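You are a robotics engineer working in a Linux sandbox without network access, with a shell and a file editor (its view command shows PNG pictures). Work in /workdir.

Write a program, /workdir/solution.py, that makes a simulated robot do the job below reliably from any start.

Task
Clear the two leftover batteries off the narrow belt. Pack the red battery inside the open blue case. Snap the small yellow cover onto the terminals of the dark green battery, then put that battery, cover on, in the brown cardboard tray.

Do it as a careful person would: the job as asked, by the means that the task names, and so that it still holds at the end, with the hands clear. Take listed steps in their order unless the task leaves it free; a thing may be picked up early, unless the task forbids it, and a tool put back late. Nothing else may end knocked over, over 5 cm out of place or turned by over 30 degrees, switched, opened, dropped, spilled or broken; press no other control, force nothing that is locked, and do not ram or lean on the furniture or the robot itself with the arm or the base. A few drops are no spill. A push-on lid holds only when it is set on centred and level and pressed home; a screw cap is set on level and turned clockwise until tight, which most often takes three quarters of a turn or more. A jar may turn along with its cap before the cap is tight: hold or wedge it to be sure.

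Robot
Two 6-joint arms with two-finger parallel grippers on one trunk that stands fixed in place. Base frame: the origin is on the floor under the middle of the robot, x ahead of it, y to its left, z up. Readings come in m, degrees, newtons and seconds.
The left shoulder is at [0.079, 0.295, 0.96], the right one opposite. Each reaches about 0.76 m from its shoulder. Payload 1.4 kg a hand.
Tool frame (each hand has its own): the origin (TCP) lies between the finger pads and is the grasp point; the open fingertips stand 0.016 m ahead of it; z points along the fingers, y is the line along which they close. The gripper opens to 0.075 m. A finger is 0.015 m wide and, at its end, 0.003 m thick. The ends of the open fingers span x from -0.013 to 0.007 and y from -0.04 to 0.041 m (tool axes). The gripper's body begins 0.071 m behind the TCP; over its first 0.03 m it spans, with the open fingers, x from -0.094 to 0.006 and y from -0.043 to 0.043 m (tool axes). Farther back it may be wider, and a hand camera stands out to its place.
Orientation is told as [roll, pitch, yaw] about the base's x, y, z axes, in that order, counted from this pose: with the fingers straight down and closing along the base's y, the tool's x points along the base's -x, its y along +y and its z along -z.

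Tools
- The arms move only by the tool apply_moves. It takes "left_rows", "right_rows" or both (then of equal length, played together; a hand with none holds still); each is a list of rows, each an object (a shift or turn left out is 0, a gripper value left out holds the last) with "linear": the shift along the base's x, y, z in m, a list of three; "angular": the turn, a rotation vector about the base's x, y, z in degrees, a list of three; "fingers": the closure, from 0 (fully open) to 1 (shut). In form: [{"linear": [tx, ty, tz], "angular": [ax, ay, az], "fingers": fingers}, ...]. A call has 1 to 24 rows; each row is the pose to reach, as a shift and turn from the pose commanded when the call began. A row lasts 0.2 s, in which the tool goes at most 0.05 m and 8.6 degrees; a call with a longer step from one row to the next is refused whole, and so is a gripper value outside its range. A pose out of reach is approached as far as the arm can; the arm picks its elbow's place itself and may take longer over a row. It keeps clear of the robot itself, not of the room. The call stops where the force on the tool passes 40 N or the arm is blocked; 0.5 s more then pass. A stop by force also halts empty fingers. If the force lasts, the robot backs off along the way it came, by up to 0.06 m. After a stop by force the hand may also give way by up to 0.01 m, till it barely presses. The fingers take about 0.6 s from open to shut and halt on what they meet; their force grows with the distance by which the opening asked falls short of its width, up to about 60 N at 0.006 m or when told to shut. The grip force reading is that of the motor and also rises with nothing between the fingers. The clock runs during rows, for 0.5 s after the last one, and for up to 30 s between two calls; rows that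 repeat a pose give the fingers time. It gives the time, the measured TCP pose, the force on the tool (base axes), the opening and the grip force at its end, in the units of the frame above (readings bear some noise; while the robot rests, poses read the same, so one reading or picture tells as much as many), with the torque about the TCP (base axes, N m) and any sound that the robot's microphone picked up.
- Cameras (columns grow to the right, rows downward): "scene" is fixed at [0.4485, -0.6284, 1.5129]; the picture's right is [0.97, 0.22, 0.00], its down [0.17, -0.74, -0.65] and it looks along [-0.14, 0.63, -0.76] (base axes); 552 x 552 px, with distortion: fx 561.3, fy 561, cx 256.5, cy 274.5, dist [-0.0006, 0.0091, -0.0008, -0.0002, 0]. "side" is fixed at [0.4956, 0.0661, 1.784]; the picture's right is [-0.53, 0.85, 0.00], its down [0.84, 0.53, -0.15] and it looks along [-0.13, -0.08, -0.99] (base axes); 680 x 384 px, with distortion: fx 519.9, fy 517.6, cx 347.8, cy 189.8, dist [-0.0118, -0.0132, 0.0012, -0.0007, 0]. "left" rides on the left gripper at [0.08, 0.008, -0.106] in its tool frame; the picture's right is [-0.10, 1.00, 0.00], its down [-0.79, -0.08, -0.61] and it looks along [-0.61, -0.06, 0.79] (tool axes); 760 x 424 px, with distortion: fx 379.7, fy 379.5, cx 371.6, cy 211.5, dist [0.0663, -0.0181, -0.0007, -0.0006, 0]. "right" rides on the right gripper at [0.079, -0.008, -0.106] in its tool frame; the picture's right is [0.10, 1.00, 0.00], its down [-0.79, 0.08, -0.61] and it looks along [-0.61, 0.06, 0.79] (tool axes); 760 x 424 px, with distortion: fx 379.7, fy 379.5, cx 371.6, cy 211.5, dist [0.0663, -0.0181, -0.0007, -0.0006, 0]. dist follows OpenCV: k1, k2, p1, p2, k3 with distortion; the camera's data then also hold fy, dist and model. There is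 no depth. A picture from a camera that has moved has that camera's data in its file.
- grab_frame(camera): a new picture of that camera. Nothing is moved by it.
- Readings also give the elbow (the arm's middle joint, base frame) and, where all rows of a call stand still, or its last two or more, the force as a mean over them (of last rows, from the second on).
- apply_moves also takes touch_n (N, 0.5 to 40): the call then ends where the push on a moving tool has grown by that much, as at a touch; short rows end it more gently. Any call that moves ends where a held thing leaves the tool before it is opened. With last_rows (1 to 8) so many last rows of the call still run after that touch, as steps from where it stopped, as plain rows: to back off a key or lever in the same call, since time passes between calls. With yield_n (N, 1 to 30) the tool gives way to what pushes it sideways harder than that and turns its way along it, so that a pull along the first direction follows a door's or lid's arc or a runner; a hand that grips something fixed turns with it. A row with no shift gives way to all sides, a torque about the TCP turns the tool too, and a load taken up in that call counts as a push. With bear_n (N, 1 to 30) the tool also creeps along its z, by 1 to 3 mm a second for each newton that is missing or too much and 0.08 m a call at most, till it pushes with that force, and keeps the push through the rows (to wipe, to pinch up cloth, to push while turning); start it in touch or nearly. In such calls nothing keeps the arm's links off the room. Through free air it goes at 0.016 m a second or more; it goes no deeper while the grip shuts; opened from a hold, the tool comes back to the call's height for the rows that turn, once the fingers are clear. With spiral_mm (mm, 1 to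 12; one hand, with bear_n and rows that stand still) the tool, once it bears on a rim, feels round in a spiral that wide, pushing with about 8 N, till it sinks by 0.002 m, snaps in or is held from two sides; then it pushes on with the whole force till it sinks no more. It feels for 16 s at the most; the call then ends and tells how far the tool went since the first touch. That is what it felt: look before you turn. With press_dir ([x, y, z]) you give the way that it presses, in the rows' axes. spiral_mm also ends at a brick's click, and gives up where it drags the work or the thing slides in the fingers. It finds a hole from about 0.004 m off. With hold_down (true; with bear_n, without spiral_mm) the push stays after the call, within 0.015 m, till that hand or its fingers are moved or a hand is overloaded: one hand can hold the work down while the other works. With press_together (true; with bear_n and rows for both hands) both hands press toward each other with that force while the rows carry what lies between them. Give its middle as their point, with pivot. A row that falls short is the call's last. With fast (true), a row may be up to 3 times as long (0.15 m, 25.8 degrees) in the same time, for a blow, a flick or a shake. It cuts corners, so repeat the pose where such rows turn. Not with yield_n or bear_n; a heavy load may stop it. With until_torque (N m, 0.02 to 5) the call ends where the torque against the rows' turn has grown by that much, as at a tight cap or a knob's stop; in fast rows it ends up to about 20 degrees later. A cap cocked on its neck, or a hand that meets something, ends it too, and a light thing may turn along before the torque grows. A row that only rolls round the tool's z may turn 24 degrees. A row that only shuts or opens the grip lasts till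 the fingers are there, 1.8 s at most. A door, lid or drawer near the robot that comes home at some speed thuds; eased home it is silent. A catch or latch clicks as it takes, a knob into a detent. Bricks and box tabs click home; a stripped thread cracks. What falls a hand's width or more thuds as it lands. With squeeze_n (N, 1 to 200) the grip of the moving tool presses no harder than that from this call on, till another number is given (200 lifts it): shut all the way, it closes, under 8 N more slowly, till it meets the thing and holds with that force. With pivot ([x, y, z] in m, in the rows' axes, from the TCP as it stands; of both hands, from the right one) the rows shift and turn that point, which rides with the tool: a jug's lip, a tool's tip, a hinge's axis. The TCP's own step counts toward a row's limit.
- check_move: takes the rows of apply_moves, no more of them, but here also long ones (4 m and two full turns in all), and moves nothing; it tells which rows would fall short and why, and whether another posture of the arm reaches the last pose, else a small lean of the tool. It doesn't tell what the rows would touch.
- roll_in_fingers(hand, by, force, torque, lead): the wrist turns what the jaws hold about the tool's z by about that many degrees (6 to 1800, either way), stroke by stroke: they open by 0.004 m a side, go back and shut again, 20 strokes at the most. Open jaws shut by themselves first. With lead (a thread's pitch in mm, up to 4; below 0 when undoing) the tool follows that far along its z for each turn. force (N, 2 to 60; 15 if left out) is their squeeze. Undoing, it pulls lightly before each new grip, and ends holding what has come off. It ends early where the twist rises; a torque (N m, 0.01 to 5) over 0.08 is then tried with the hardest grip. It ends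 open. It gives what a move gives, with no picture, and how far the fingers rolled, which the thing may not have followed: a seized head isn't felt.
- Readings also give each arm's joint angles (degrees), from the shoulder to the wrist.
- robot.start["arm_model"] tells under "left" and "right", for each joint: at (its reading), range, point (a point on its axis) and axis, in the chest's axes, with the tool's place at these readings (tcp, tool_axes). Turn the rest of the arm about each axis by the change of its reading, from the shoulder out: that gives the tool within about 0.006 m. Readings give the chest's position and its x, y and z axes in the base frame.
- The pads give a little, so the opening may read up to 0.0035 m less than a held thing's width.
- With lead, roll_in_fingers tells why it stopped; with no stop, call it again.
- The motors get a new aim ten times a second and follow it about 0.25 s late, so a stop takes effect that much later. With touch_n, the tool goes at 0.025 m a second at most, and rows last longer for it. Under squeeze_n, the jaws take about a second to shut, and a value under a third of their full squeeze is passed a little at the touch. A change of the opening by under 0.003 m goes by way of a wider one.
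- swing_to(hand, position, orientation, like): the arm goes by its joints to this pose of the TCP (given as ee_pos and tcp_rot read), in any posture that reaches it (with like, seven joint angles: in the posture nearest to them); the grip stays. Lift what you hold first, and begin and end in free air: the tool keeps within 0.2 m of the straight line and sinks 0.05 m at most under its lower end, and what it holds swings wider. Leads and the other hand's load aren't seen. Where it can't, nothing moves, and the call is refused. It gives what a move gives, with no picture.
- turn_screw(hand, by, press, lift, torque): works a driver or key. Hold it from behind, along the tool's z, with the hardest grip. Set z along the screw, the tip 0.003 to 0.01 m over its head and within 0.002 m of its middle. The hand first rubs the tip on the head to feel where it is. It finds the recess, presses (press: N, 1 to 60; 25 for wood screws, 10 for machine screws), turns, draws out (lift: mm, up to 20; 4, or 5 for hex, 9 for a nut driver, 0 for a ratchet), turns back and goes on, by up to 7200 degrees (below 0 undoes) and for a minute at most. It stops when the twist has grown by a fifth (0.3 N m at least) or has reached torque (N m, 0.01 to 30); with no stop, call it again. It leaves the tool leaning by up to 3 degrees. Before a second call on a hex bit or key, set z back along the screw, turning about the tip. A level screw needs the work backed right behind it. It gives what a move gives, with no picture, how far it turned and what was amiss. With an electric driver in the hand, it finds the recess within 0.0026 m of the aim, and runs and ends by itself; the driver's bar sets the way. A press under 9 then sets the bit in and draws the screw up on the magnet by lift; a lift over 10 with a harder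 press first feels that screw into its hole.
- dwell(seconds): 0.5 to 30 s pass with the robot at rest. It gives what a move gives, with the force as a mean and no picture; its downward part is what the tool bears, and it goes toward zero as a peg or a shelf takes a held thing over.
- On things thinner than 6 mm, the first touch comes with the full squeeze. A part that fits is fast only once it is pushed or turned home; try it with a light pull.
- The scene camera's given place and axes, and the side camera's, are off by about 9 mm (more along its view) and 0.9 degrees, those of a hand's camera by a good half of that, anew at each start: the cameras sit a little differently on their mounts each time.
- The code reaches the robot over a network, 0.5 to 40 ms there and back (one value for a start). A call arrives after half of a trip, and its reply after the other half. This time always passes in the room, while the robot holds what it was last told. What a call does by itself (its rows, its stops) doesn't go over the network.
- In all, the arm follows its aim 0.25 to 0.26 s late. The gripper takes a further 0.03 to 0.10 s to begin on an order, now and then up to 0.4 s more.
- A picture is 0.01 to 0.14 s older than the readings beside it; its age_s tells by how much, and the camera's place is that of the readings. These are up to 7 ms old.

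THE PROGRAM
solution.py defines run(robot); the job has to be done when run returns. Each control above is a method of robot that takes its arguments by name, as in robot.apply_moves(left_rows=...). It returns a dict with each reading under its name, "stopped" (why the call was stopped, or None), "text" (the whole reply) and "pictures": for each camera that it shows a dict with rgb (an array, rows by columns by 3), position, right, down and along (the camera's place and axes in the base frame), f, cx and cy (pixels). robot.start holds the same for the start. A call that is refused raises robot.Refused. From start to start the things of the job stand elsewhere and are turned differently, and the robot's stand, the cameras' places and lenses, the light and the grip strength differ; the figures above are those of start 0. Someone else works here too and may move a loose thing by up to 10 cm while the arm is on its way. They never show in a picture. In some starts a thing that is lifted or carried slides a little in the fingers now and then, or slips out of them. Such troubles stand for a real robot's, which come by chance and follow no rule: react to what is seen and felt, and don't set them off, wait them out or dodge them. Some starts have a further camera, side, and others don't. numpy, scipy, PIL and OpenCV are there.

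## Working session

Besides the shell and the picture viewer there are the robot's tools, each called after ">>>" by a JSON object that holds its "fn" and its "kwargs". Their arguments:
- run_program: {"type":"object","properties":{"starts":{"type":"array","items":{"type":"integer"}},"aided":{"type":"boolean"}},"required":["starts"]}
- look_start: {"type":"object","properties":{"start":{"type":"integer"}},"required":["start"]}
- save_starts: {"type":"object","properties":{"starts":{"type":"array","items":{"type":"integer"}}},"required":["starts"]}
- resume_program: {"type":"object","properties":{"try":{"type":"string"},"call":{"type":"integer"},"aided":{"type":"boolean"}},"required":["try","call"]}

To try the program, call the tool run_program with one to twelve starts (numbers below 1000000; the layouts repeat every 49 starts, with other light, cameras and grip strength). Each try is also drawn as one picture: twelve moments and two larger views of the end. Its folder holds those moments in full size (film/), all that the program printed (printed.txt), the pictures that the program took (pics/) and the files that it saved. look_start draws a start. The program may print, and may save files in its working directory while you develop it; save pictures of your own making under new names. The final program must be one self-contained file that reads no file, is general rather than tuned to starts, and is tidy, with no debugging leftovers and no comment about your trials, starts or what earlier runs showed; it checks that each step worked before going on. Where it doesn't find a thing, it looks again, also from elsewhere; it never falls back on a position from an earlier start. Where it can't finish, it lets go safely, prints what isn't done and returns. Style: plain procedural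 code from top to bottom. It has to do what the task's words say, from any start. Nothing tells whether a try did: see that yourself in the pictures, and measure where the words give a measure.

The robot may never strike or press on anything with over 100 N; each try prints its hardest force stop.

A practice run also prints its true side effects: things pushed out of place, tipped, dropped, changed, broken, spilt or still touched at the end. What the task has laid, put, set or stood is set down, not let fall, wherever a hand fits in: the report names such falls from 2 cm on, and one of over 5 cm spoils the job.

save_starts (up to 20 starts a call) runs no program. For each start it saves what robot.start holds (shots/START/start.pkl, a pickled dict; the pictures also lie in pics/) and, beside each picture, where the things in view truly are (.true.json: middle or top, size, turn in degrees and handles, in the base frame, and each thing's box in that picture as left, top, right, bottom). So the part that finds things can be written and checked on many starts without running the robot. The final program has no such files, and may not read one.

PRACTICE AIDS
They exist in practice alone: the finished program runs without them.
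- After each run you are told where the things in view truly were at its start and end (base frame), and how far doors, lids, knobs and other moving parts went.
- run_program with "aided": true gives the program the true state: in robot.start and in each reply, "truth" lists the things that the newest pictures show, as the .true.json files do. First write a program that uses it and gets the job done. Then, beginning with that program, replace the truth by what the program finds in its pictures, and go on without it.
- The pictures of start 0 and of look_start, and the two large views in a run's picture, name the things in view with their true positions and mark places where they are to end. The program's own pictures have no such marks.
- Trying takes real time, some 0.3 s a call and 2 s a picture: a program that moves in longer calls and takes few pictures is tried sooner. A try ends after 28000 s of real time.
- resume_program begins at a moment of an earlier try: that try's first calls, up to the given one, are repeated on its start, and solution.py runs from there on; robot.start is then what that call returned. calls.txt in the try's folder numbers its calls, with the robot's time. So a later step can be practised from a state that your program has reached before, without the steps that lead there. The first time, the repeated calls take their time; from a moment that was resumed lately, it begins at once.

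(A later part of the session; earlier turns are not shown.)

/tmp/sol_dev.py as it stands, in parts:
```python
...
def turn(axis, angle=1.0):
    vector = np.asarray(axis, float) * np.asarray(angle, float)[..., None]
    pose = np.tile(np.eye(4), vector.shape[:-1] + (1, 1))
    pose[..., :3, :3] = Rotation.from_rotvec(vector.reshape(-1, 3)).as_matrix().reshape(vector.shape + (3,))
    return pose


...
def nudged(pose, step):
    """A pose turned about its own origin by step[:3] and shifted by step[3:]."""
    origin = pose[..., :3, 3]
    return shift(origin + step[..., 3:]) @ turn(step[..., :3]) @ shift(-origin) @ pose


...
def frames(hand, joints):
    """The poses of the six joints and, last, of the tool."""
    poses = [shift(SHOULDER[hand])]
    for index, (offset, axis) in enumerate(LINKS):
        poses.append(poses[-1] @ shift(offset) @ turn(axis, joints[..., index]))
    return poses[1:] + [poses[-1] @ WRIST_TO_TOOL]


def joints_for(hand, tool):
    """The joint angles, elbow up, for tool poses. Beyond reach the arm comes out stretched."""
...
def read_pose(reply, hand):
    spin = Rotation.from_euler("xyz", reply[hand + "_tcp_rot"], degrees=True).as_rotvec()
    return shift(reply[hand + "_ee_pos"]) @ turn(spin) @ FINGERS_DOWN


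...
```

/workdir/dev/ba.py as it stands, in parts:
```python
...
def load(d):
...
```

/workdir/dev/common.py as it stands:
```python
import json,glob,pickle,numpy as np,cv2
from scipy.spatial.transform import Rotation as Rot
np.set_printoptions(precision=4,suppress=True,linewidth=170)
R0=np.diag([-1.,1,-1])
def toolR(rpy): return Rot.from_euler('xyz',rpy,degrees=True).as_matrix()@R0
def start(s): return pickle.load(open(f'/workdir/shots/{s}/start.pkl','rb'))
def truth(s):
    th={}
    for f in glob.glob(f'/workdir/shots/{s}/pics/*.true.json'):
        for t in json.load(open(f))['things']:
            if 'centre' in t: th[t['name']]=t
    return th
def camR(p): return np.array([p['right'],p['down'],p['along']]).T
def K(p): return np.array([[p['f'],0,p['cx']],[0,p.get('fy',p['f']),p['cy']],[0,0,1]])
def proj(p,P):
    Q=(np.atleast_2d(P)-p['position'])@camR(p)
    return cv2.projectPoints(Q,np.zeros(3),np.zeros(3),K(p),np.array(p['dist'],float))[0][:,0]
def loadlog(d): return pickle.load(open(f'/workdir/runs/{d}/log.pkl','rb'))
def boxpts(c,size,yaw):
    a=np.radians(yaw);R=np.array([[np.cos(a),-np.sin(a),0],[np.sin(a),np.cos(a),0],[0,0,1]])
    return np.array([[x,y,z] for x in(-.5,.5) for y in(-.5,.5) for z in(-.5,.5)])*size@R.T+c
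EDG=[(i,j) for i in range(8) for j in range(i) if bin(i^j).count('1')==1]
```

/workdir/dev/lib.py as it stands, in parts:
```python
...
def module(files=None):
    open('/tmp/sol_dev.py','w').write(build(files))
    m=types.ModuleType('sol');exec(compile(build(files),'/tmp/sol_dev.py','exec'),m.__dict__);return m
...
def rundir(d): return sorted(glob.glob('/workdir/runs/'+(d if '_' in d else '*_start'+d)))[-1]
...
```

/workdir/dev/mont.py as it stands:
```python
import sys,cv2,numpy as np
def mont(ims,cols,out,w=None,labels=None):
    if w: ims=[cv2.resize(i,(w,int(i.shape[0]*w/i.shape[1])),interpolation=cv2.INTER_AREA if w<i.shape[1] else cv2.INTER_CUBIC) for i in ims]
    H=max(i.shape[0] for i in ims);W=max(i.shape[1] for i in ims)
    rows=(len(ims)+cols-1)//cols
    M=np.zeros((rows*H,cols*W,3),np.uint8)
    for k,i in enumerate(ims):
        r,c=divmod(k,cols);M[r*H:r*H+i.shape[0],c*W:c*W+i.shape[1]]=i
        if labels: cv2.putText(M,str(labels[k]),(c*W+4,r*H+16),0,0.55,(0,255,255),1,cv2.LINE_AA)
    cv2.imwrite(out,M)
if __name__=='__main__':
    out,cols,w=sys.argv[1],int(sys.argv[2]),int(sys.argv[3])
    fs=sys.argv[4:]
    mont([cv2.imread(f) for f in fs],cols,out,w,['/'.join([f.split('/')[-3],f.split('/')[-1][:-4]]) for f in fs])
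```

View /workdir/dev/m.png

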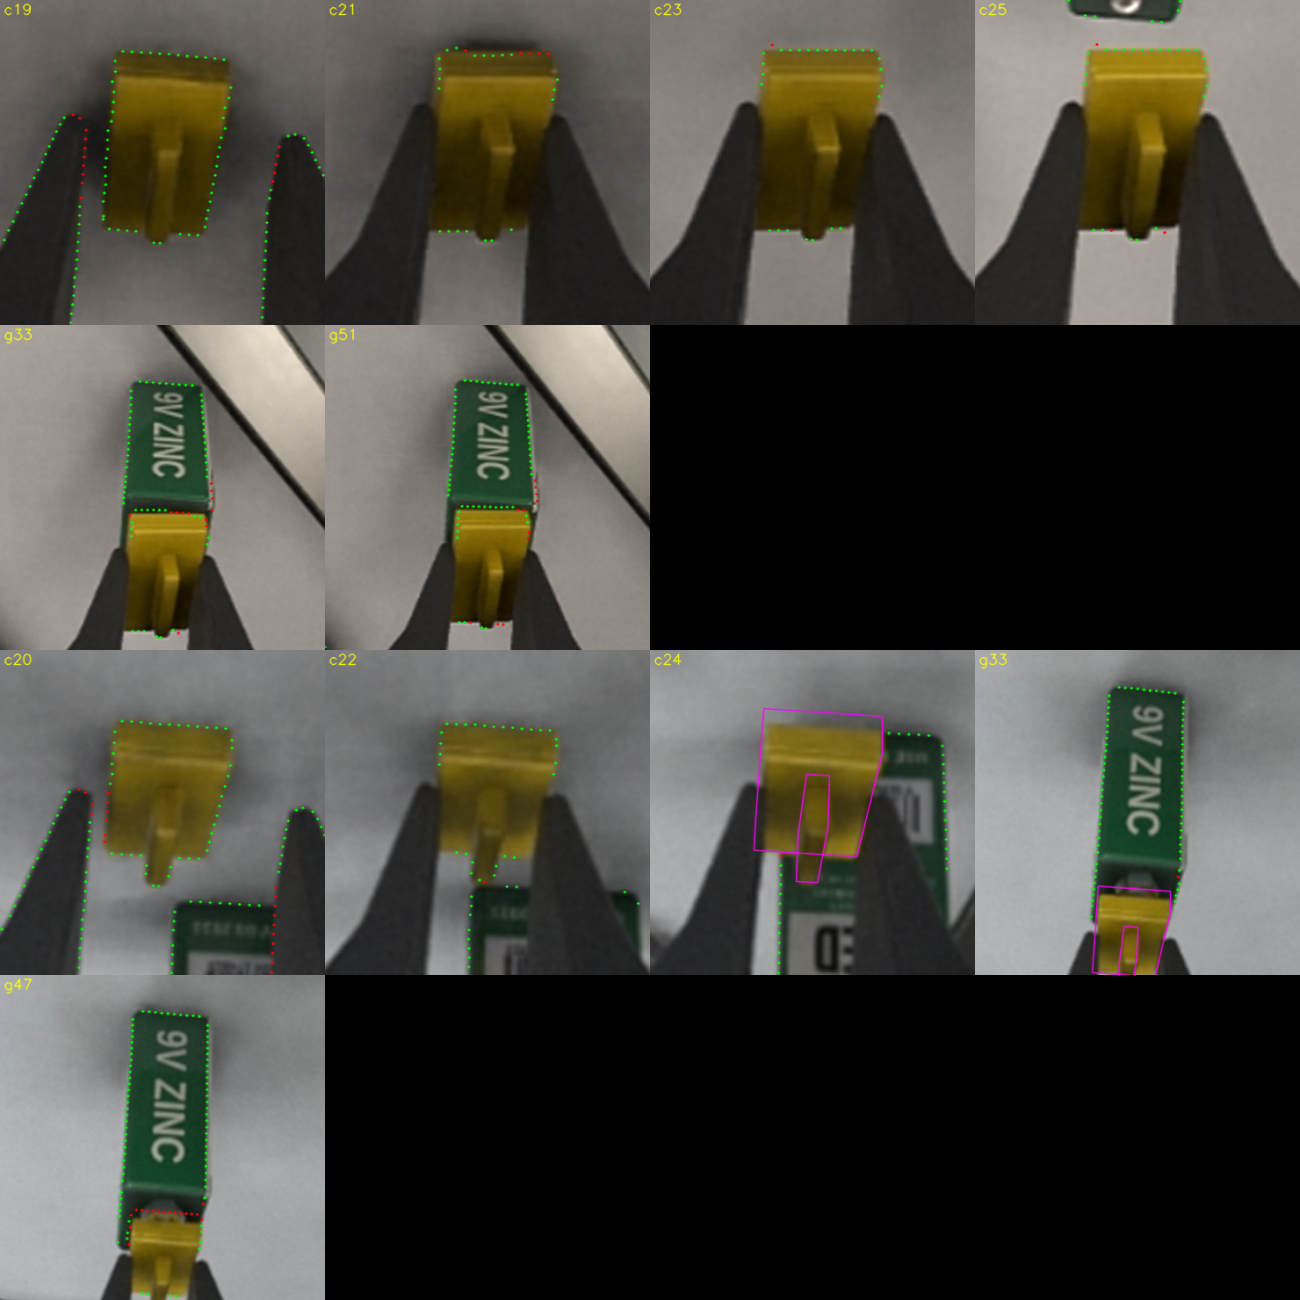

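```bash
cd /workdir/dev; cat > seq.py <<'EOF'
from lib import *
S=module();st,L=pickle.load(open(rundir(sys.argv[1])+'/log.pkl','rb'));a,b=int(sys.argv[2]),int(sys.argv[3]);prev=None
np.set_printoptions(precision=1,sign=' ',floatmode='fixed')
for k in range(a,b+1):
    n,kw,r,aim=L[k-1]
    if n!='apply_moves': print(k,n);continue
    h='right' if 'right_rows' in kw else 'left';row=kw[h+'_rows'][-1];step=np.r_[np.radians(row.get('angular',[0,0,0])),row.get('linear',[0,0,0])]
    A=S.nudged(S.frames(h,aim[h])[-1],step);T=S.read_pose(r,h);q=S.joints_for(h,T);R=S.turn(S.Z,-q[0])[:3,:3]
    if prev is not None: print(k,len(kw[h+'_rows']),'cmd',R@step[3:]*1e3,'moved',R@(T-prev)[:3,3]*1e3,'lag',R@(A-T)[:3,3]*1e3,'dq',np.degrees(q-S.joints_for(h,prev))[:5],'qlag',np.degrees(S.joints_for(h,A)-q)[:5],'F',R@r[h+'_ft_force'])
    prev=T
EOF
python3 seq.py 26 7 41; python3 seq.py 14 7 21
```

```text
8 grab_frame
9 4 cmd [ -4.0  -2.6 -24.2] moved [ -1.1  -0.8 -22.4] lag [-2.5  0.5 -6.3] dq [-0.1  2.5  0.9 -2.9  0.0] qlag [-0.0  0.7  0.4 -0.5  0.3] F [-2.0  0.4  1.1]
10 3 cmd [ 0.6 -0.6 -4.4] moved [ 1.1 -0.2 -3.8] lag [-3.0  0.1 -6.8] dq [-0.0  0.4  0.1 -0.8  0.0] qlag [-0.1  0.7  0.4 -0.5  0.3] F [-1.4 -0.1  1.2]
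11 grab_frame
12 2 cmd [-1.5 -1.7 -6.4] moved [-1.9 -0.4 -6.1] lag [-2.6 -1.1 -7.1] dq [-0.2  0.4  0.8 -1.1  0.4] qlag [-0.3  1.0 -0.1 -0.2  0.3] F [ 0.1  1.0  2.4]
13 3 cmd [ 1.2 -1.0 -4.8] moved [-1.0 -1.9 -6.9] lag [-0.3 -0.2 -5.0] dq [-0.2  0.9  0.1 -0.6 -0.0] qlag [-0.2  0.9 -0.5 -0.0  0.3] F [-2.5 -0.6  1.4]
14 2 cmd [ 2.3  0.9  0.8] moved [ 2.9 -0.0 -1.1] lag [-1.0  0.7 -3.1] dq [-0.0  0.6 -0.9  0.2  0.0] qlag [-0.0  0.5 -0.2  0.0  0.3] F [-5.0 -0.3  0.0]
15 2 cmd [-0.3  1.0  1.9] moved [-0.0  0.5  0.1] lag [-1.3  1.1 -1.3] dq [ 0.1 -0.1  0.2 -0.2 -0.0] qlag [ 0.0  0.2 -0.1  0.2  0.3] F [-2.2 -0.8  0.5]
16 2 cmd [-0.3  1.0  1.8] moved [-0.3  0.9  0.3] lag [-1.3  1.3  0.2] dq [ 0.1 -0.0 -0.0  0.1  0.0] qlag [ 0.0 -0.1  0.2  0.1  0.3] F [ 0.9 -0.5 -0.6]
17 2 cmd [-0.0  0.9  1.6] moved [-1.5  0.5 -0.5] lag [ 0.2  1.7  2.4] dq [ 0.1 -0.1  0.3  0.0 -0.0] qlag [ 0.1 -0.4  0.1  0.0  0.3] F [ 4.0 -0.0 -2.0]
18 2 cmd [ 1.3  0.8  2.1] moved [-1.0  0.7  0.4] lag [ 2.5  1.8  4.0] dq [ 0.1  0.0 -0.1  0.4  0.0] qlag [ 0.1 -0.6  0.1 -0.2  0.2] F [-0.5 -0.7 -0.3]
19 grab_frame
20 3 cmd [ 0.0  0.0  0.0] moved [ 0.1  0.1  0.5] lag [ 2.4  1.7  3.5] dq [-0.0  0.1 -0.2  0.3  0.0] qlag [ 0.1 -0.7  0.3 -0.5  0.2] F [-1.7 -0.4  0.5]
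21 grab_frame
22 5 cmd [  0.3   0.0  33.5] moved [-0.1  0.1 28.6] lag [ 2.7  1.6  8.4] dq [ 0.0 -2.8 -2.0  5.0  0.0] qlag [ 0.1 -1.2  0.1  0.0  0.2] F [ 1.2 -1.0 -2.6]
23 grab_frame
24 11 cmd [  41.9  113.7   43.5] moved [  44.6  115.2   55.4] lag [ 0.3 -0.5 -3.5] dq [ 14.3   4.6 -21.3  11.9  -8.8] qlag [ 0.1  0.2  0.4 -0.6 -0.3] F [-3.6  0.3  0.2]
25 grab_frame
26 3 cmd [ -2.9  -1.4 -12.5] moved [ -1.7  -1.0 -12.7] lag [-0.9 -0.9 -3.2] dq [-0.1 -0.2  3.2 -3.3  0.0] qlag [-0.1  0.0  0.7 -0.6 -0.0] F [ 3.3  0.1  0.9]
27 3 cmd [ 0.1 -1.1 -5.4] moved [-0.4 -0.6 -4.9] lag [-0.4 -1.4 -3.8] dq [-0.1  0.0  1.1 -1.2  0.0] qlag [-0.2  0.3  0.4 -0.5  0.1] F [-1.0  0.3  1.1]
28 2 cmd [ 0.5 -1.1 -1.6] moved [ 0.6 -0.7 -0.1] lag [-0.5 -1.8 -5.2] dq [-0.1  0.1 -0.1 -0.1  0.0] qlag [-0.3  0.4  0.4 -0.6  0.2] F [-3.5  0.0  1.4]
29 2 cmd [-0.1 -0.8 -1.5] moved [ 0.9 -1.6 -0.7] lag [-1.4 -1.1 -6.0] dq [-0.3  0.1  0.0 -0.3  0.2] qlag [-0.1  0.5  0.5 -0.6  0.0] F [-3.6  0.6  0.9]
30 grab_frame
31 2 cmd [-1.7  1.6 -8.2] moved [ -1.6   0.8 -10.6] lag [-1.5 -0.3 -3.7] dq [ 0.1  1.2  0.3 -0.7  0.0] qlag [-0.1  0.2  0.4 -0.3  0.1] F [-4.7 -1.2 -0.1]
32 2 cmd [ 0.7  0.8 -2.2] moved [ 0.2  0.3 -4.3] lag [-1.0  0.2 -1.6] dq [ 0.1  0.2  0.6 -0.9 -0.1] qlag [-0.1  0.2  0.0  0.1  0.2] F [ 2.6  0.5 -0.2]
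33 grab_frame
34 2 cmd [ 0.8  1.0 -1.2] moved [ 0.0  0.6 -0.1] lag [-0.2  0.6 -2.6] dq [ 0.0  0.0 -0.1  0.0  0.2] qlag [ 0.1  0.4 -0.1 -0.0  0.1] F [-4.5 -0.5  0.0]
35 2 cmd [ 0.8  0.5 -1.0] moved [ 0.1  0.4  0.1] lag [ 0.5  0.6 -3.8] dq [ 0.1  0.0 -0.0  0.0  0.0] qlag [ 0.1  0.6 -0.3 -0.1  0.1] F [-6.2 -0.0  0.8]
36 2 cmd [ 0.7  0.5 -1.1] moved [ 1.0  0.3 -0.4] lag [ 0.2  0.8 -4.4] dq [ 0.0  0.1 -0.1 -0.2  0.0] qlag [ 0.1  0.8 -0.4 -0.0  0.0] F [-4.4 -0.7  1.6]
37 2 cmd [-0.2  0.4 -0.8] moved [ 0.3  0.4 -0.5] lag [-0.3  0.8 -4.7] dq [ 0.1 -0.0  0.1 -0.2  0.0] qlag [ 0.1  0.9 -0.5  0.1 -0.0] F [-2.3  0.3 -1.0]
38 2 cmd [-0.6  0.3 -0.4] moved [ 0.1  0.1  0.0] lag [-0.9  1.0 -5.1] dq [ 0.0  0.0 -0.0  0.0 -0.0] qlag [ 0.2  0.8 -0.3  0.1 -0.1] F [-2.2 -0.4  1.6]
39 2 cmd [-0.6  0.2 -0.4] moved [-0.6 -0.1 -1.9] lag [-1.0  1.3 -3.7] dq [ 0.0  0.3 -0.2  0.1 -0.0] qlag [ 0.2  0.5  0.0 -0.1 -0.1] F [-4.3 -0.6  0.4]
40 2 cmd [-0.1  0.2  1.3] moved [ 0.3  0.2  0.7] lag [-1.3  1.4 -3.1] dq [ 0.0  0.0 -0.2  0.2 -0.0] qlag [ 0.2  0.3  0.3 -0.2 -0.1] F [-6.0  0.2 -0.5]
41 2 cmd [ 0.0  0.0 -3.0] moved [-0.2  0.3 -1.0] lag [-1.1  1.1 -5.1] dq [ 0.0  0.1 -0.0 -0.0 -0.0] qlag [ 0.2  0.3  0.6 -0.7 -0.1] F [-5.1 -0.2  1.0]
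8 grab_frame
9 4 cmd [ -4.2   0.4 -24.6] moved [ -1.2   0.5 -21.1] lag [-1.3 -0.5 -5.1] dq [-0.1  1.6  2.6 -4.7  0.5] qlag [-0.2  0.9 -0.3  0.2  0.5] F [ 4.0  0.7  0.0]
10 3 cmd [ 1.5  0.1 -3.9] moved [-2.2  0.1 -6.2] lag [ 2.5 -0.4 -2.8] dq [ 0.0  0.9 -0.1 -0.0  0.0] qlag [-0.2  0.8 -0.7 -0.1  0.6] F [-3.1  1.2  1.0]
11 2 cmd [ 3.7  0.1  1.2] moved [ 4.1  0.2  0.6] lag [ 2.1 -0.5 -2.2] dq [-0.0  0.4 -0.8  0.0  0.1] qlag [-0.2  0.7 -0.7  0.1  0.5] F [-4.7  0.9  0.9]
12 grab_frame
13 3 cmd [-0.2 -0.2 -7.5] moved [ 1.9  0.3 -5.1] lag [-0.0 -0.9 -4.6] dq [ 0.0  0.8 -0.2 -0.9  0.0] qlag [-0.3  0.7  0.0 -0.4  0.6] F [-2.0  1.0  1.3]
14 3 cmd [-2.1 -0.4 -3.4] moved [ 0.9 -0.9 -2.1] lag [-3.0 -0.4 -5.9] dq [-0.1  0.1  0.4 -0.8  0.1] qlag [-0.3  0.6  0.6 -0.6  0.6] F [ 0.9 -0.0  1.0]
15 2 cmd [-3.2  0.5 -1.8] moved [-1.0 -0.2 -1.8] lag [-5.3  0.2 -6.0] dq [ 0.1 -0.2  0.8 -0.8 -0.3] qlag [-0.3  0.5  0.8 -0.4  1.0] F [ 4.5 -0.3  2.9]
16 2 cmd [-2.2  0.6 -0.2] moved [ 0.3 -0.2  0.1] lag [-7.8  1.1 -6.3] dq [-0.1 -0.3  0.6 -0.8  0.1] qlag [-0.3  0.6  0.6  0.4  1.1] F [ 4.7 -0.0  1.1]
17 2 cmd [-2.4  0.8 -0.1] moved [-0.7 -0.1 -0.1] lag [-9.5  2.0 -6.4] dq [-0.0  0.0 -0.1  0.3  0.1] qlag [-0.2  0.5  0.8  0.5  1.2] F [ 3.2 -0.6  2.8]
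18 2 cmd [-1.9  0.9 -0.1] moved [-3.7  0.5 -0.9] lag [-7.8  2.4 -5.6] dq [ 0.0 -0.0  0.3  0.5  0.1] qlag [-0.2  0.5  0.7  0.3  1.2] F [ 0.6 -0.5  1.3]
19 2 cmd [ 1.5  0.5  0.6] moved [-1.5  0.6  0.0] lag [-4.7  2.4 -4.9] dq [ 0.1  0.1 -0.3  0.7  0.0] qlag [-0.2  0.6  0.3  0.1  1.3] F [-4.2  0.3  1.9]
20 grab_frame
21 3 cmd [ 0.0  0.0  0.0] moved [-0.3  0.3  0.5] lag [-4.4  2.0 -5.4] dq [-0.1 -0.0 -0.1  0.2  0.3] qlag [-0.1  0.6  0.4 -0.1  0.9] F [-2.4  1.4  2.1]
```

```bash
cd /workdir; ls; ls src dev; wc -l src/*.py; cat src/a_geom.py src/b_belief.py
```

```text
dev
pics
runs
shots
solution.py
src
start0
summ.py
dev:
ba.py
ba1.pkl
ba1.py
common.py
crops.py
crops2.py
err.py
err2.py
fing.py
foot.py
h0.py
kin.py
lib.py
m.png
m1.png
m2.png
mk.py
mont.py
pl.py
seg.py
seq.py
show.py
showz.py
t1.py
v.py
x1.py
x2.py
xh.py

src:
a_geom.py
b_belief.py
c_vision.py
d_plan.py
e_move.py
  167 src/a_geom.py
  141 src/b_belief.py
  319 src/c_vision.py
  102 src/d_plan.py
   85 src/e_move.py
  814 total
"""Pack the red battery in its case, cap the green battery and stand it in the tray.

The hand cameras find each thing by colour and fit its outline. One Kalman filter turns these
fits into the things' poses and the arms' own errors. Poses are 4 x 4 matrices in the base frame,
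in metres and radians.
"""
import cv2
import numpy as np
from numpy.linalg import inv, norm
from scipy.ndimage import distance_transform_edt, gaussian_filter1d, map_coordinates
from scipy.spatial.transform import Rotation

MM = 0.001
DEG = np.pi / 180
X, Y, Z = np.eye(3)
HANDS = ("left", "right")


# ---------------------------------------------------------------- geometry

def shift(vector):
    vector = np.asarray(vector, float)
    pose = np.tile(np.eye(4), vector.shape[:-1] + (1, 1))
    pose[..., :3, 3] = vector
    return pose


def turn(axis, angle=1.0):
    vector = np.asarray(axis, float) * np.asarray(angle, float)[..., None]
    pose = np.tile(np.eye(4), vector.shape[:-1] + (1, 1))
    pose[..., :3, :3] = Rotation.from_rotvec(vector.reshape(-1, 3)).as_matrix().reshape(vector.shape + (3,))
    return pose


def carried(pose, points):
    """Points given in the frame of a pose, told in the frame that the pose stands in."""
    return points @ np.swapaxes(pose[..., :3, :3], -1, -2) + pose[..., None, :3, 3]


def nudged(pose, step):
    """A pose turned about its own origin by step[:3] and shifted by step[3:]."""
    origin = pose[..., :3, 3]
    return shift(origin + step[..., 3:]) @ turn(step[..., :3]) @ shift(-origin) @ pose


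def difference(pose, start):
    """The step that nudges start into pose."""
    spin = pose[..., :3, :3] @ np.swapaxes(start[..., :3, :3], -1, -2)
    spin = Rotation.from_matrix(spin.reshape(-1, 3, 3)).as_rotvec().reshape(spin.shape[:-1])
    return np.concatenate([spin, pose[..., :3, 3] - start[..., :3, 3]], -1)


def raised(pose, height):
    return shift(Z * height) @ pose


def prism(length, width, low, high, radius=0.0):
    """The corners of an upright box with rounded sides, from measures in mm."""
    corners = []
    for quarter, (sx, sy) in enumerate([(1, 1), (-1, 1), (-1, -1), (1, -1)]):
        for angle in (quarter + np.linspace(0, 1, 4 if radius else 1)) * np.pi / 2:
            x = sx * (length / 2 - radius) + radius * np.cos(angle)
            y = sy * (width / 2 - radius) + radius * np.sin(angle)
            corners += [(x, y, low), (x, y, high)]
    return np.array(corners) * MM


def grid(*axes):
    return np.stack(np.meshgrid(*axes, indexing="ij"), -1).reshape(-1, len(axes))


# ---------------------------------------------------------------- the workplace

BELT_Z = 0.735
BELT_NAP = 1.6 * MM             # the belt's surface hides this much of what stands on it
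ROOM_CORNER, ROOM_CELLS, CELL = np.array([0.3, -0.63, BELT_Z]), (170, 400), 3 * MM
CLUTTER_HEIGHT = 70 * MM        # assumed for anything on the belts that is no part of the job

# Convex parts about each thing's middle. "gap" is the dark slit behind the narrow belt.
SHAPE = {
    "tray": [prism(200.3, 159.9, -35, 35.4)],
    "case": [prism(128, 65.6, -13, 13, 4.4)],
    "gap": [prism(8.2, 760, 0, 0)],
    "cover": [prism(26.3, 13.75, -6, -1), prism(15, 2.7, -1, 5.9)],
    "green": [prism(25.45, 16.5, -24, 21.4, 1), prism(22, 9, 21.4, 24.4, 4)],
    "red": [prism(25.5, 16.5, -23, 23, 1)],
}
# Half the inner length and width of each container, and the thickness of its floor.
INSIDE = {"case": (np.array([60, 29]) * MM, 3 * MM), "tray": (np.array([94, 74]) * MM, 4.5 * MM)}
UPRIGHT, FLAT, ON_EDGE = np.eye(4), turn(X, 90 * DEG), turn(Y, 90 * DEG)
RESTS = {
    "tray": [UPRIGHT], "case": [UPRIGHT], "gap": [UPRIGHT], "cover": [UPRIGHT],
    "green": [UPRIGHT, FLAT, ON_EDGE], "red": [FLAT, ON_EDGE, UPRIGHT],
}
# The mix of red, green and blue that falls off at a thing's rim, how far outside the true rim
# that shows (pixels), and how true to its shape the thing is.
RIM = {
    "fingers": ((-0.33, -0.34, -0.33), 0.0, 0.05 * MM),
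    "tray": ((0.5, 0, -1), 0.1, 0.6 * MM),
    "case": ((-1, 0, 0.35), 0.25, 0.3 * MM),
    "gap": ((-0.33, -0.34, -0.33), 0.13, 0.4 * MM),
    "cover": ((0.18, 0.18, -1), -0.08, 0.06 * MM),
    "green": ((-1, 0.3, 0), 0.12, 0.1 * MM),
    "red": ((0, -0.5, -0.5), 0.0, 0.7 * MM),
}


def resting(name, poses, floor):
    """The same poses, lifted or lowered till the thing stands on the floor."""
    lowest = carried(poses, np.vstack(SHAPE[name]))[..., 2].min(-1)
    return shift(Z * (floor - lowest)[..., None]) @ poses


# ---------------------------------------------------------------- the arms

SHOULDER = {"left": np.array([0.06, 0.3, 0.96]), "right": np.array([0.06, -0.3, 0.96])}
UPPER_ARM, FOREARM, WRIST_DROP = 0.264, np.array([0.245, 0, 0.06]), 0.074
LINKS = [(0 * Z, Z), (0.02 * X, Y), (UPPER_ARM * Z, Y), (FOREARM, Y), (-WRIST_DROP * Z, X), (0 * Z, Z)]
FINGERS_DOWN = turn(Y, np.pi)
WRIST_TO_TOOL = FINGERS_DOWN @ shift([0.044, 0, 0.1663])
FULL_OPENING = 75 * MM
# A finger's outline as its camera sees it: x, y beyond the pad, z in the tool frame.
FINGER = np.array([[6.88, 24.71, -53.47], [6.62, 7.51, -11.61], [6.55, 2.65, 16.26], [5.82, 0.01, 15.37],
                   [-4.36, 0.03, 15.38], [-17.1, 0.05, 1.27], [-52.64, 2.49, -37.72]]) * MM


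def frames(hand, joints):
    """The poses of the six joints and, last, of the tool."""
    poses = [shift(SHOULDER[hand])]
    for index, (offset, axis) in enumerate(LINKS):
        poses.append(poses[-1] @ shift(offset) @ turn(axis, joints[..., index]))
    return poses[1:] + [poses[-1] @ WRIST_TO_TOOL]


def joints_for(hand, tool):
    """The joint angles, elbow up, for tool poses. Beyond reach the arm comes out stretched."""
    wrist = tool @ inv(WRIST_TO_TOOL)
    x, y, z = np.moveaxis(wrist[..., :3, 3] - SHOULDER[hand], -1, 0)
    swivel = np.arctan2(y, x)
    axes = turn(Z, -swivel) @ wrist
    pitch = np.arctan2(axes[..., 0, 2], axes[..., 2, 2])
    lean = -np.arcsin(np.clip(axes[..., 1, 2], -1, 1))
    roll = np.arctan2(axes[..., 1, 0], axes[..., 1, 1])
    out = np.hypot(x, y) - LINKS[1][0][0] + WRIST_DROP * np.sin(pitch)
    up = z + WRIST_DROP * np.cos(pitch)
    fore = norm(FOREARM)
    bend = np.arccos(np.clip((out**2 + up**2 - UPPER_ARM**2 - fore**2) / (2 * UPPER_ARM * fore), -1, 1))
    shoulder = np.arctan2(out, up) - np.arctan2(fore * np.sin(bend), UPPER_ARM + fore * np.cos(bend))
    elbow = bend - np.arctan2(FOREARM[0], FOREARM[2])
    return np.stack([swivel, shoulder, elbow, pitch - shoulder - elbow, lean, roll], -1)


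def torques(poses, point, force):
    """The torque about each joint of a force that acts at a point."""
    return np.array([pose[:3, :3] @ axis @ np.cross(point - pose[:3, 3], force)
                     for pose, (_, axis) in zip(poses, LINKS)])


def own_weight(poses):
    """Roughly the torques with which the arm's own weight bends its joints."""
    total = np.zeros(6)
    for link, mass in [(1, 1.5), (2, 1.0), (3, 0.7), (5, 0.7)]:
        middle = (poses[link][:3, 3] + poses[link + 1][:3, 3]) / 2
        total[:link + 1] += torques(poses, middle, -9.8 * mass * Z)[:link + 1]
    return total


# ---------------------------------------------------------------- what is known

# Each unknown is six numbers: errors of the joints, or a step away from a pose in ANCHOR.
ARM_DOUBT = {
    "offset": np.full(6, 2.2 * DEG),
    "backlash": np.array([0.05, 0.03, 0.03, 0.03, 0.05, 0.05]) * DEG,
    "sag": np.array([0, 0.15, 0.3, 1.0, 1.0, 0]) * DEG,
    "play": np.array([0.04, 0.04, 0.04, 0.08, 0.08, 0.1]) * DEG,
    "stand": np.r_[0.2 * DEG, 0.2 * DEG, 0, 3 * MM, 3 * MM, 6 * MM],
    "mount": np.r_[np.full(3, 0.35 * DEG), np.full(3, 3.5 * MM)],
}
BACKLASH = np.array([0.14, 0.03, 0.03, 0.03, 0.03, 0.03]) * DEG
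FRICTION_LAG = np.array([0.2, 0.85, 0.45, 0.35, 0.35, 0.35]) * DEG
UNKNOWNS = [(hand, part) for hand in HANDS for part in ARM_DOUBT] + list(SHAPE)
SLOT = {key: slice(6 * index, 6 * index + 6) for index, key in enumerate(UNKNOWNS)}

MEAN = np.zeros(6 * len(SLOT))
COVARIANCE = np.zeros((len(MEAN), len(MEAN)))
ANCHOR = {}     # thing: its pose in the base frame, or in the tool frame while it is held
HOLDER = {}     # thing: the hand that holds it
ARM = {}        # hand: its latest readings and commands
CLUTTER = np.zeros(ROOM_CELLS)  # above zero where the belt has looked covered by something unknown


def forget(key, doubt):
    slot = SLOT[key]
    MEAN[slot] = COVARIANCE[slot, :] = COVARIANCE[:, slot] = 0
    loosen(key, doubt)


def loosen(key, doubt):
    COVARIANCE[SLOT[key], SLOT[key]] += np.diag(np.square(doubt))


def snapshot():
    return MEAN.copy(), COVARIANCE.copy(), dict(ANCHOR), dict(HOLDER)


def restore(known):
    MEAN[:], COVARIANCE[:] = known[:2]
    for table, content in zip((ANCHOR, HOLDER), known[2:]):
        table.clear()
        table.update(content)


def spread(tilt, yaw, across, height):
    """Standard deviations of a pose, from degrees and mm."""
    return np.array([tilt * DEG, tilt * DEG, yaw * DEG, across * MM, across * MM, height * MM])


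def believe(name, pose, doubt, hand=None):
    """Start afresh on a thing, which stands at this pose or is held there by a hand."""
    HOLDER[name] = hand
    ANCHOR[name] = inv(tool_pose(hand)) @ pose if hand else pose
    forget(name, doubt)


def read_pose(reply, hand):
    spin = Rotation.from_euler("xyz", reply[hand + "_tcp_rot"], degrees=True).as_rotvec()
    return shift(reply[hand + "_ee_pos"]) @ turn(spin) @ FINGERS_DOWN


def take_readings(reply):
    for hand, arm in ARM.items():
        joints = joints_for(hand, read_pose(reply, hand))
        moved = joints - arm["joints"]
        arm["slack"] = np.clip(arm["slack"] + moved / (0.15 * DEG), -1, 1)
        arm["weight"] = own_weight(frames(hand, joints))
        arm["joints"], arm["opening"] = joints, reply[hand + "_opening"]
        loosen((hand, "offset"), ARM_DOUBT["play"] * np.sqrt(norm(moved)))


def begin(start):
    for table in (ANCHOR, HOLDER, ARM):
        table.clear()
    CLUTTER[:] = 0
    for hand in HANDS:
        tool, picture = read_pose(start, hand), start["pictures"][hand]
        camera = shift(picture["position"])
        camera[:3, :3] = np.transpose([picture["right"], picture["down"], picture["along"]])
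        camera = nudged(tool, difference(camera, tool))
        ARM[hand] = {"aim": joints_for(hand, tool), "joints": joints_for(hand, tool), "slack": np.zeros(6),
                     "mount": inv(tool) @ camera, "tints": []}
        for part, doubt in ARM_DOUBT.items():
            forget((hand, part), doubt)
        MEAN[SLOT[hand, "backlash"]] = BACKLASH
    take_readings(start)


def joint_errors(hand, mean=MEAN):
    offset, backlash, sag, play = (mean[..., SLOT[hand, part]] for part in ("offset", "backlash", "sag", "play"))
    return offset + play + sag * ARM[hand]["weight"] - backlash * ARM[hand]["slack"]


def stand_error(hand, mean=MEAN):
    return nudged(shift(SHOULDER[hand]), mean[..., SLOT[hand, "stand"]]) @ shift(-SHOULDER[hand])


def tool_pose(hand, mean=MEAN):
    """Where the tool truly is, as against where its motors read it."""
    return stand_error(hand, mean) @ frames(hand, ARM[hand]["joints"] + joint_errors(hand, mean))[-1]


def camera_pose(hand, mean=MEAN):
    return tool_pose(hand, mean) @ nudged(ARM[hand]["mount"], mean[..., SLOT[hand, "mount"]])


def pose_of(name, mean=MEAN):
    pose = nudged(ANCHOR[name], mean[..., SLOT[name]])
    return tool_pose(HOLDER[name], mean) @ pose if HOLDER[name] else pose


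def expected(hand, name, mean=MEAN):
    """A thing's pose in a hand's camera, and how it changes with each unknown."""
    means = mean + np.vstack([0 * mean, 1e-6 * np.eye(len(mean))])
    poses = tool_pose(hand, means) if name == "fingers" else pose_of(name, means)
    poses = inv(camera_pose(hand, means)) @ poses
    return poses[0], difference(poses[1:], poses[0]).T / 1e-6


def fuse(hand, name, sighting, limit):
    """Take a sighting into the filter, unless it is more surprising than the limit."""
    change = np.zeros_like(MEAN)
    weight, slope = sighting["weight"], sighting["slope"]
    for _ in range(3):
        pose, effect = expected(hand, name, MEAN + change)
        cross = COVARIANCE @ effect.T
        damping = inv(np.eye(6) + weight @ effect @ cross)
        miss = difference(pose, sighting["pose"]) - effect @ change
        pull = damping @ (weight @ miss + slope)
        change = -cross @ pull
    miss = miss + effect @ change
    sighting["surprise"] = pull @ effect @ cross @ pull + miss @ weight @ miss + 2 * slope @ miss
    if sighting["surprise"] > limit:
        return False
    MEAN[:] += change
    narrowed = COVARIANCE - cross @ damping @ weight @ cross.T
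    COVARIANCE[:] = (narrowed + narrowed.T) / 2
    return True
```

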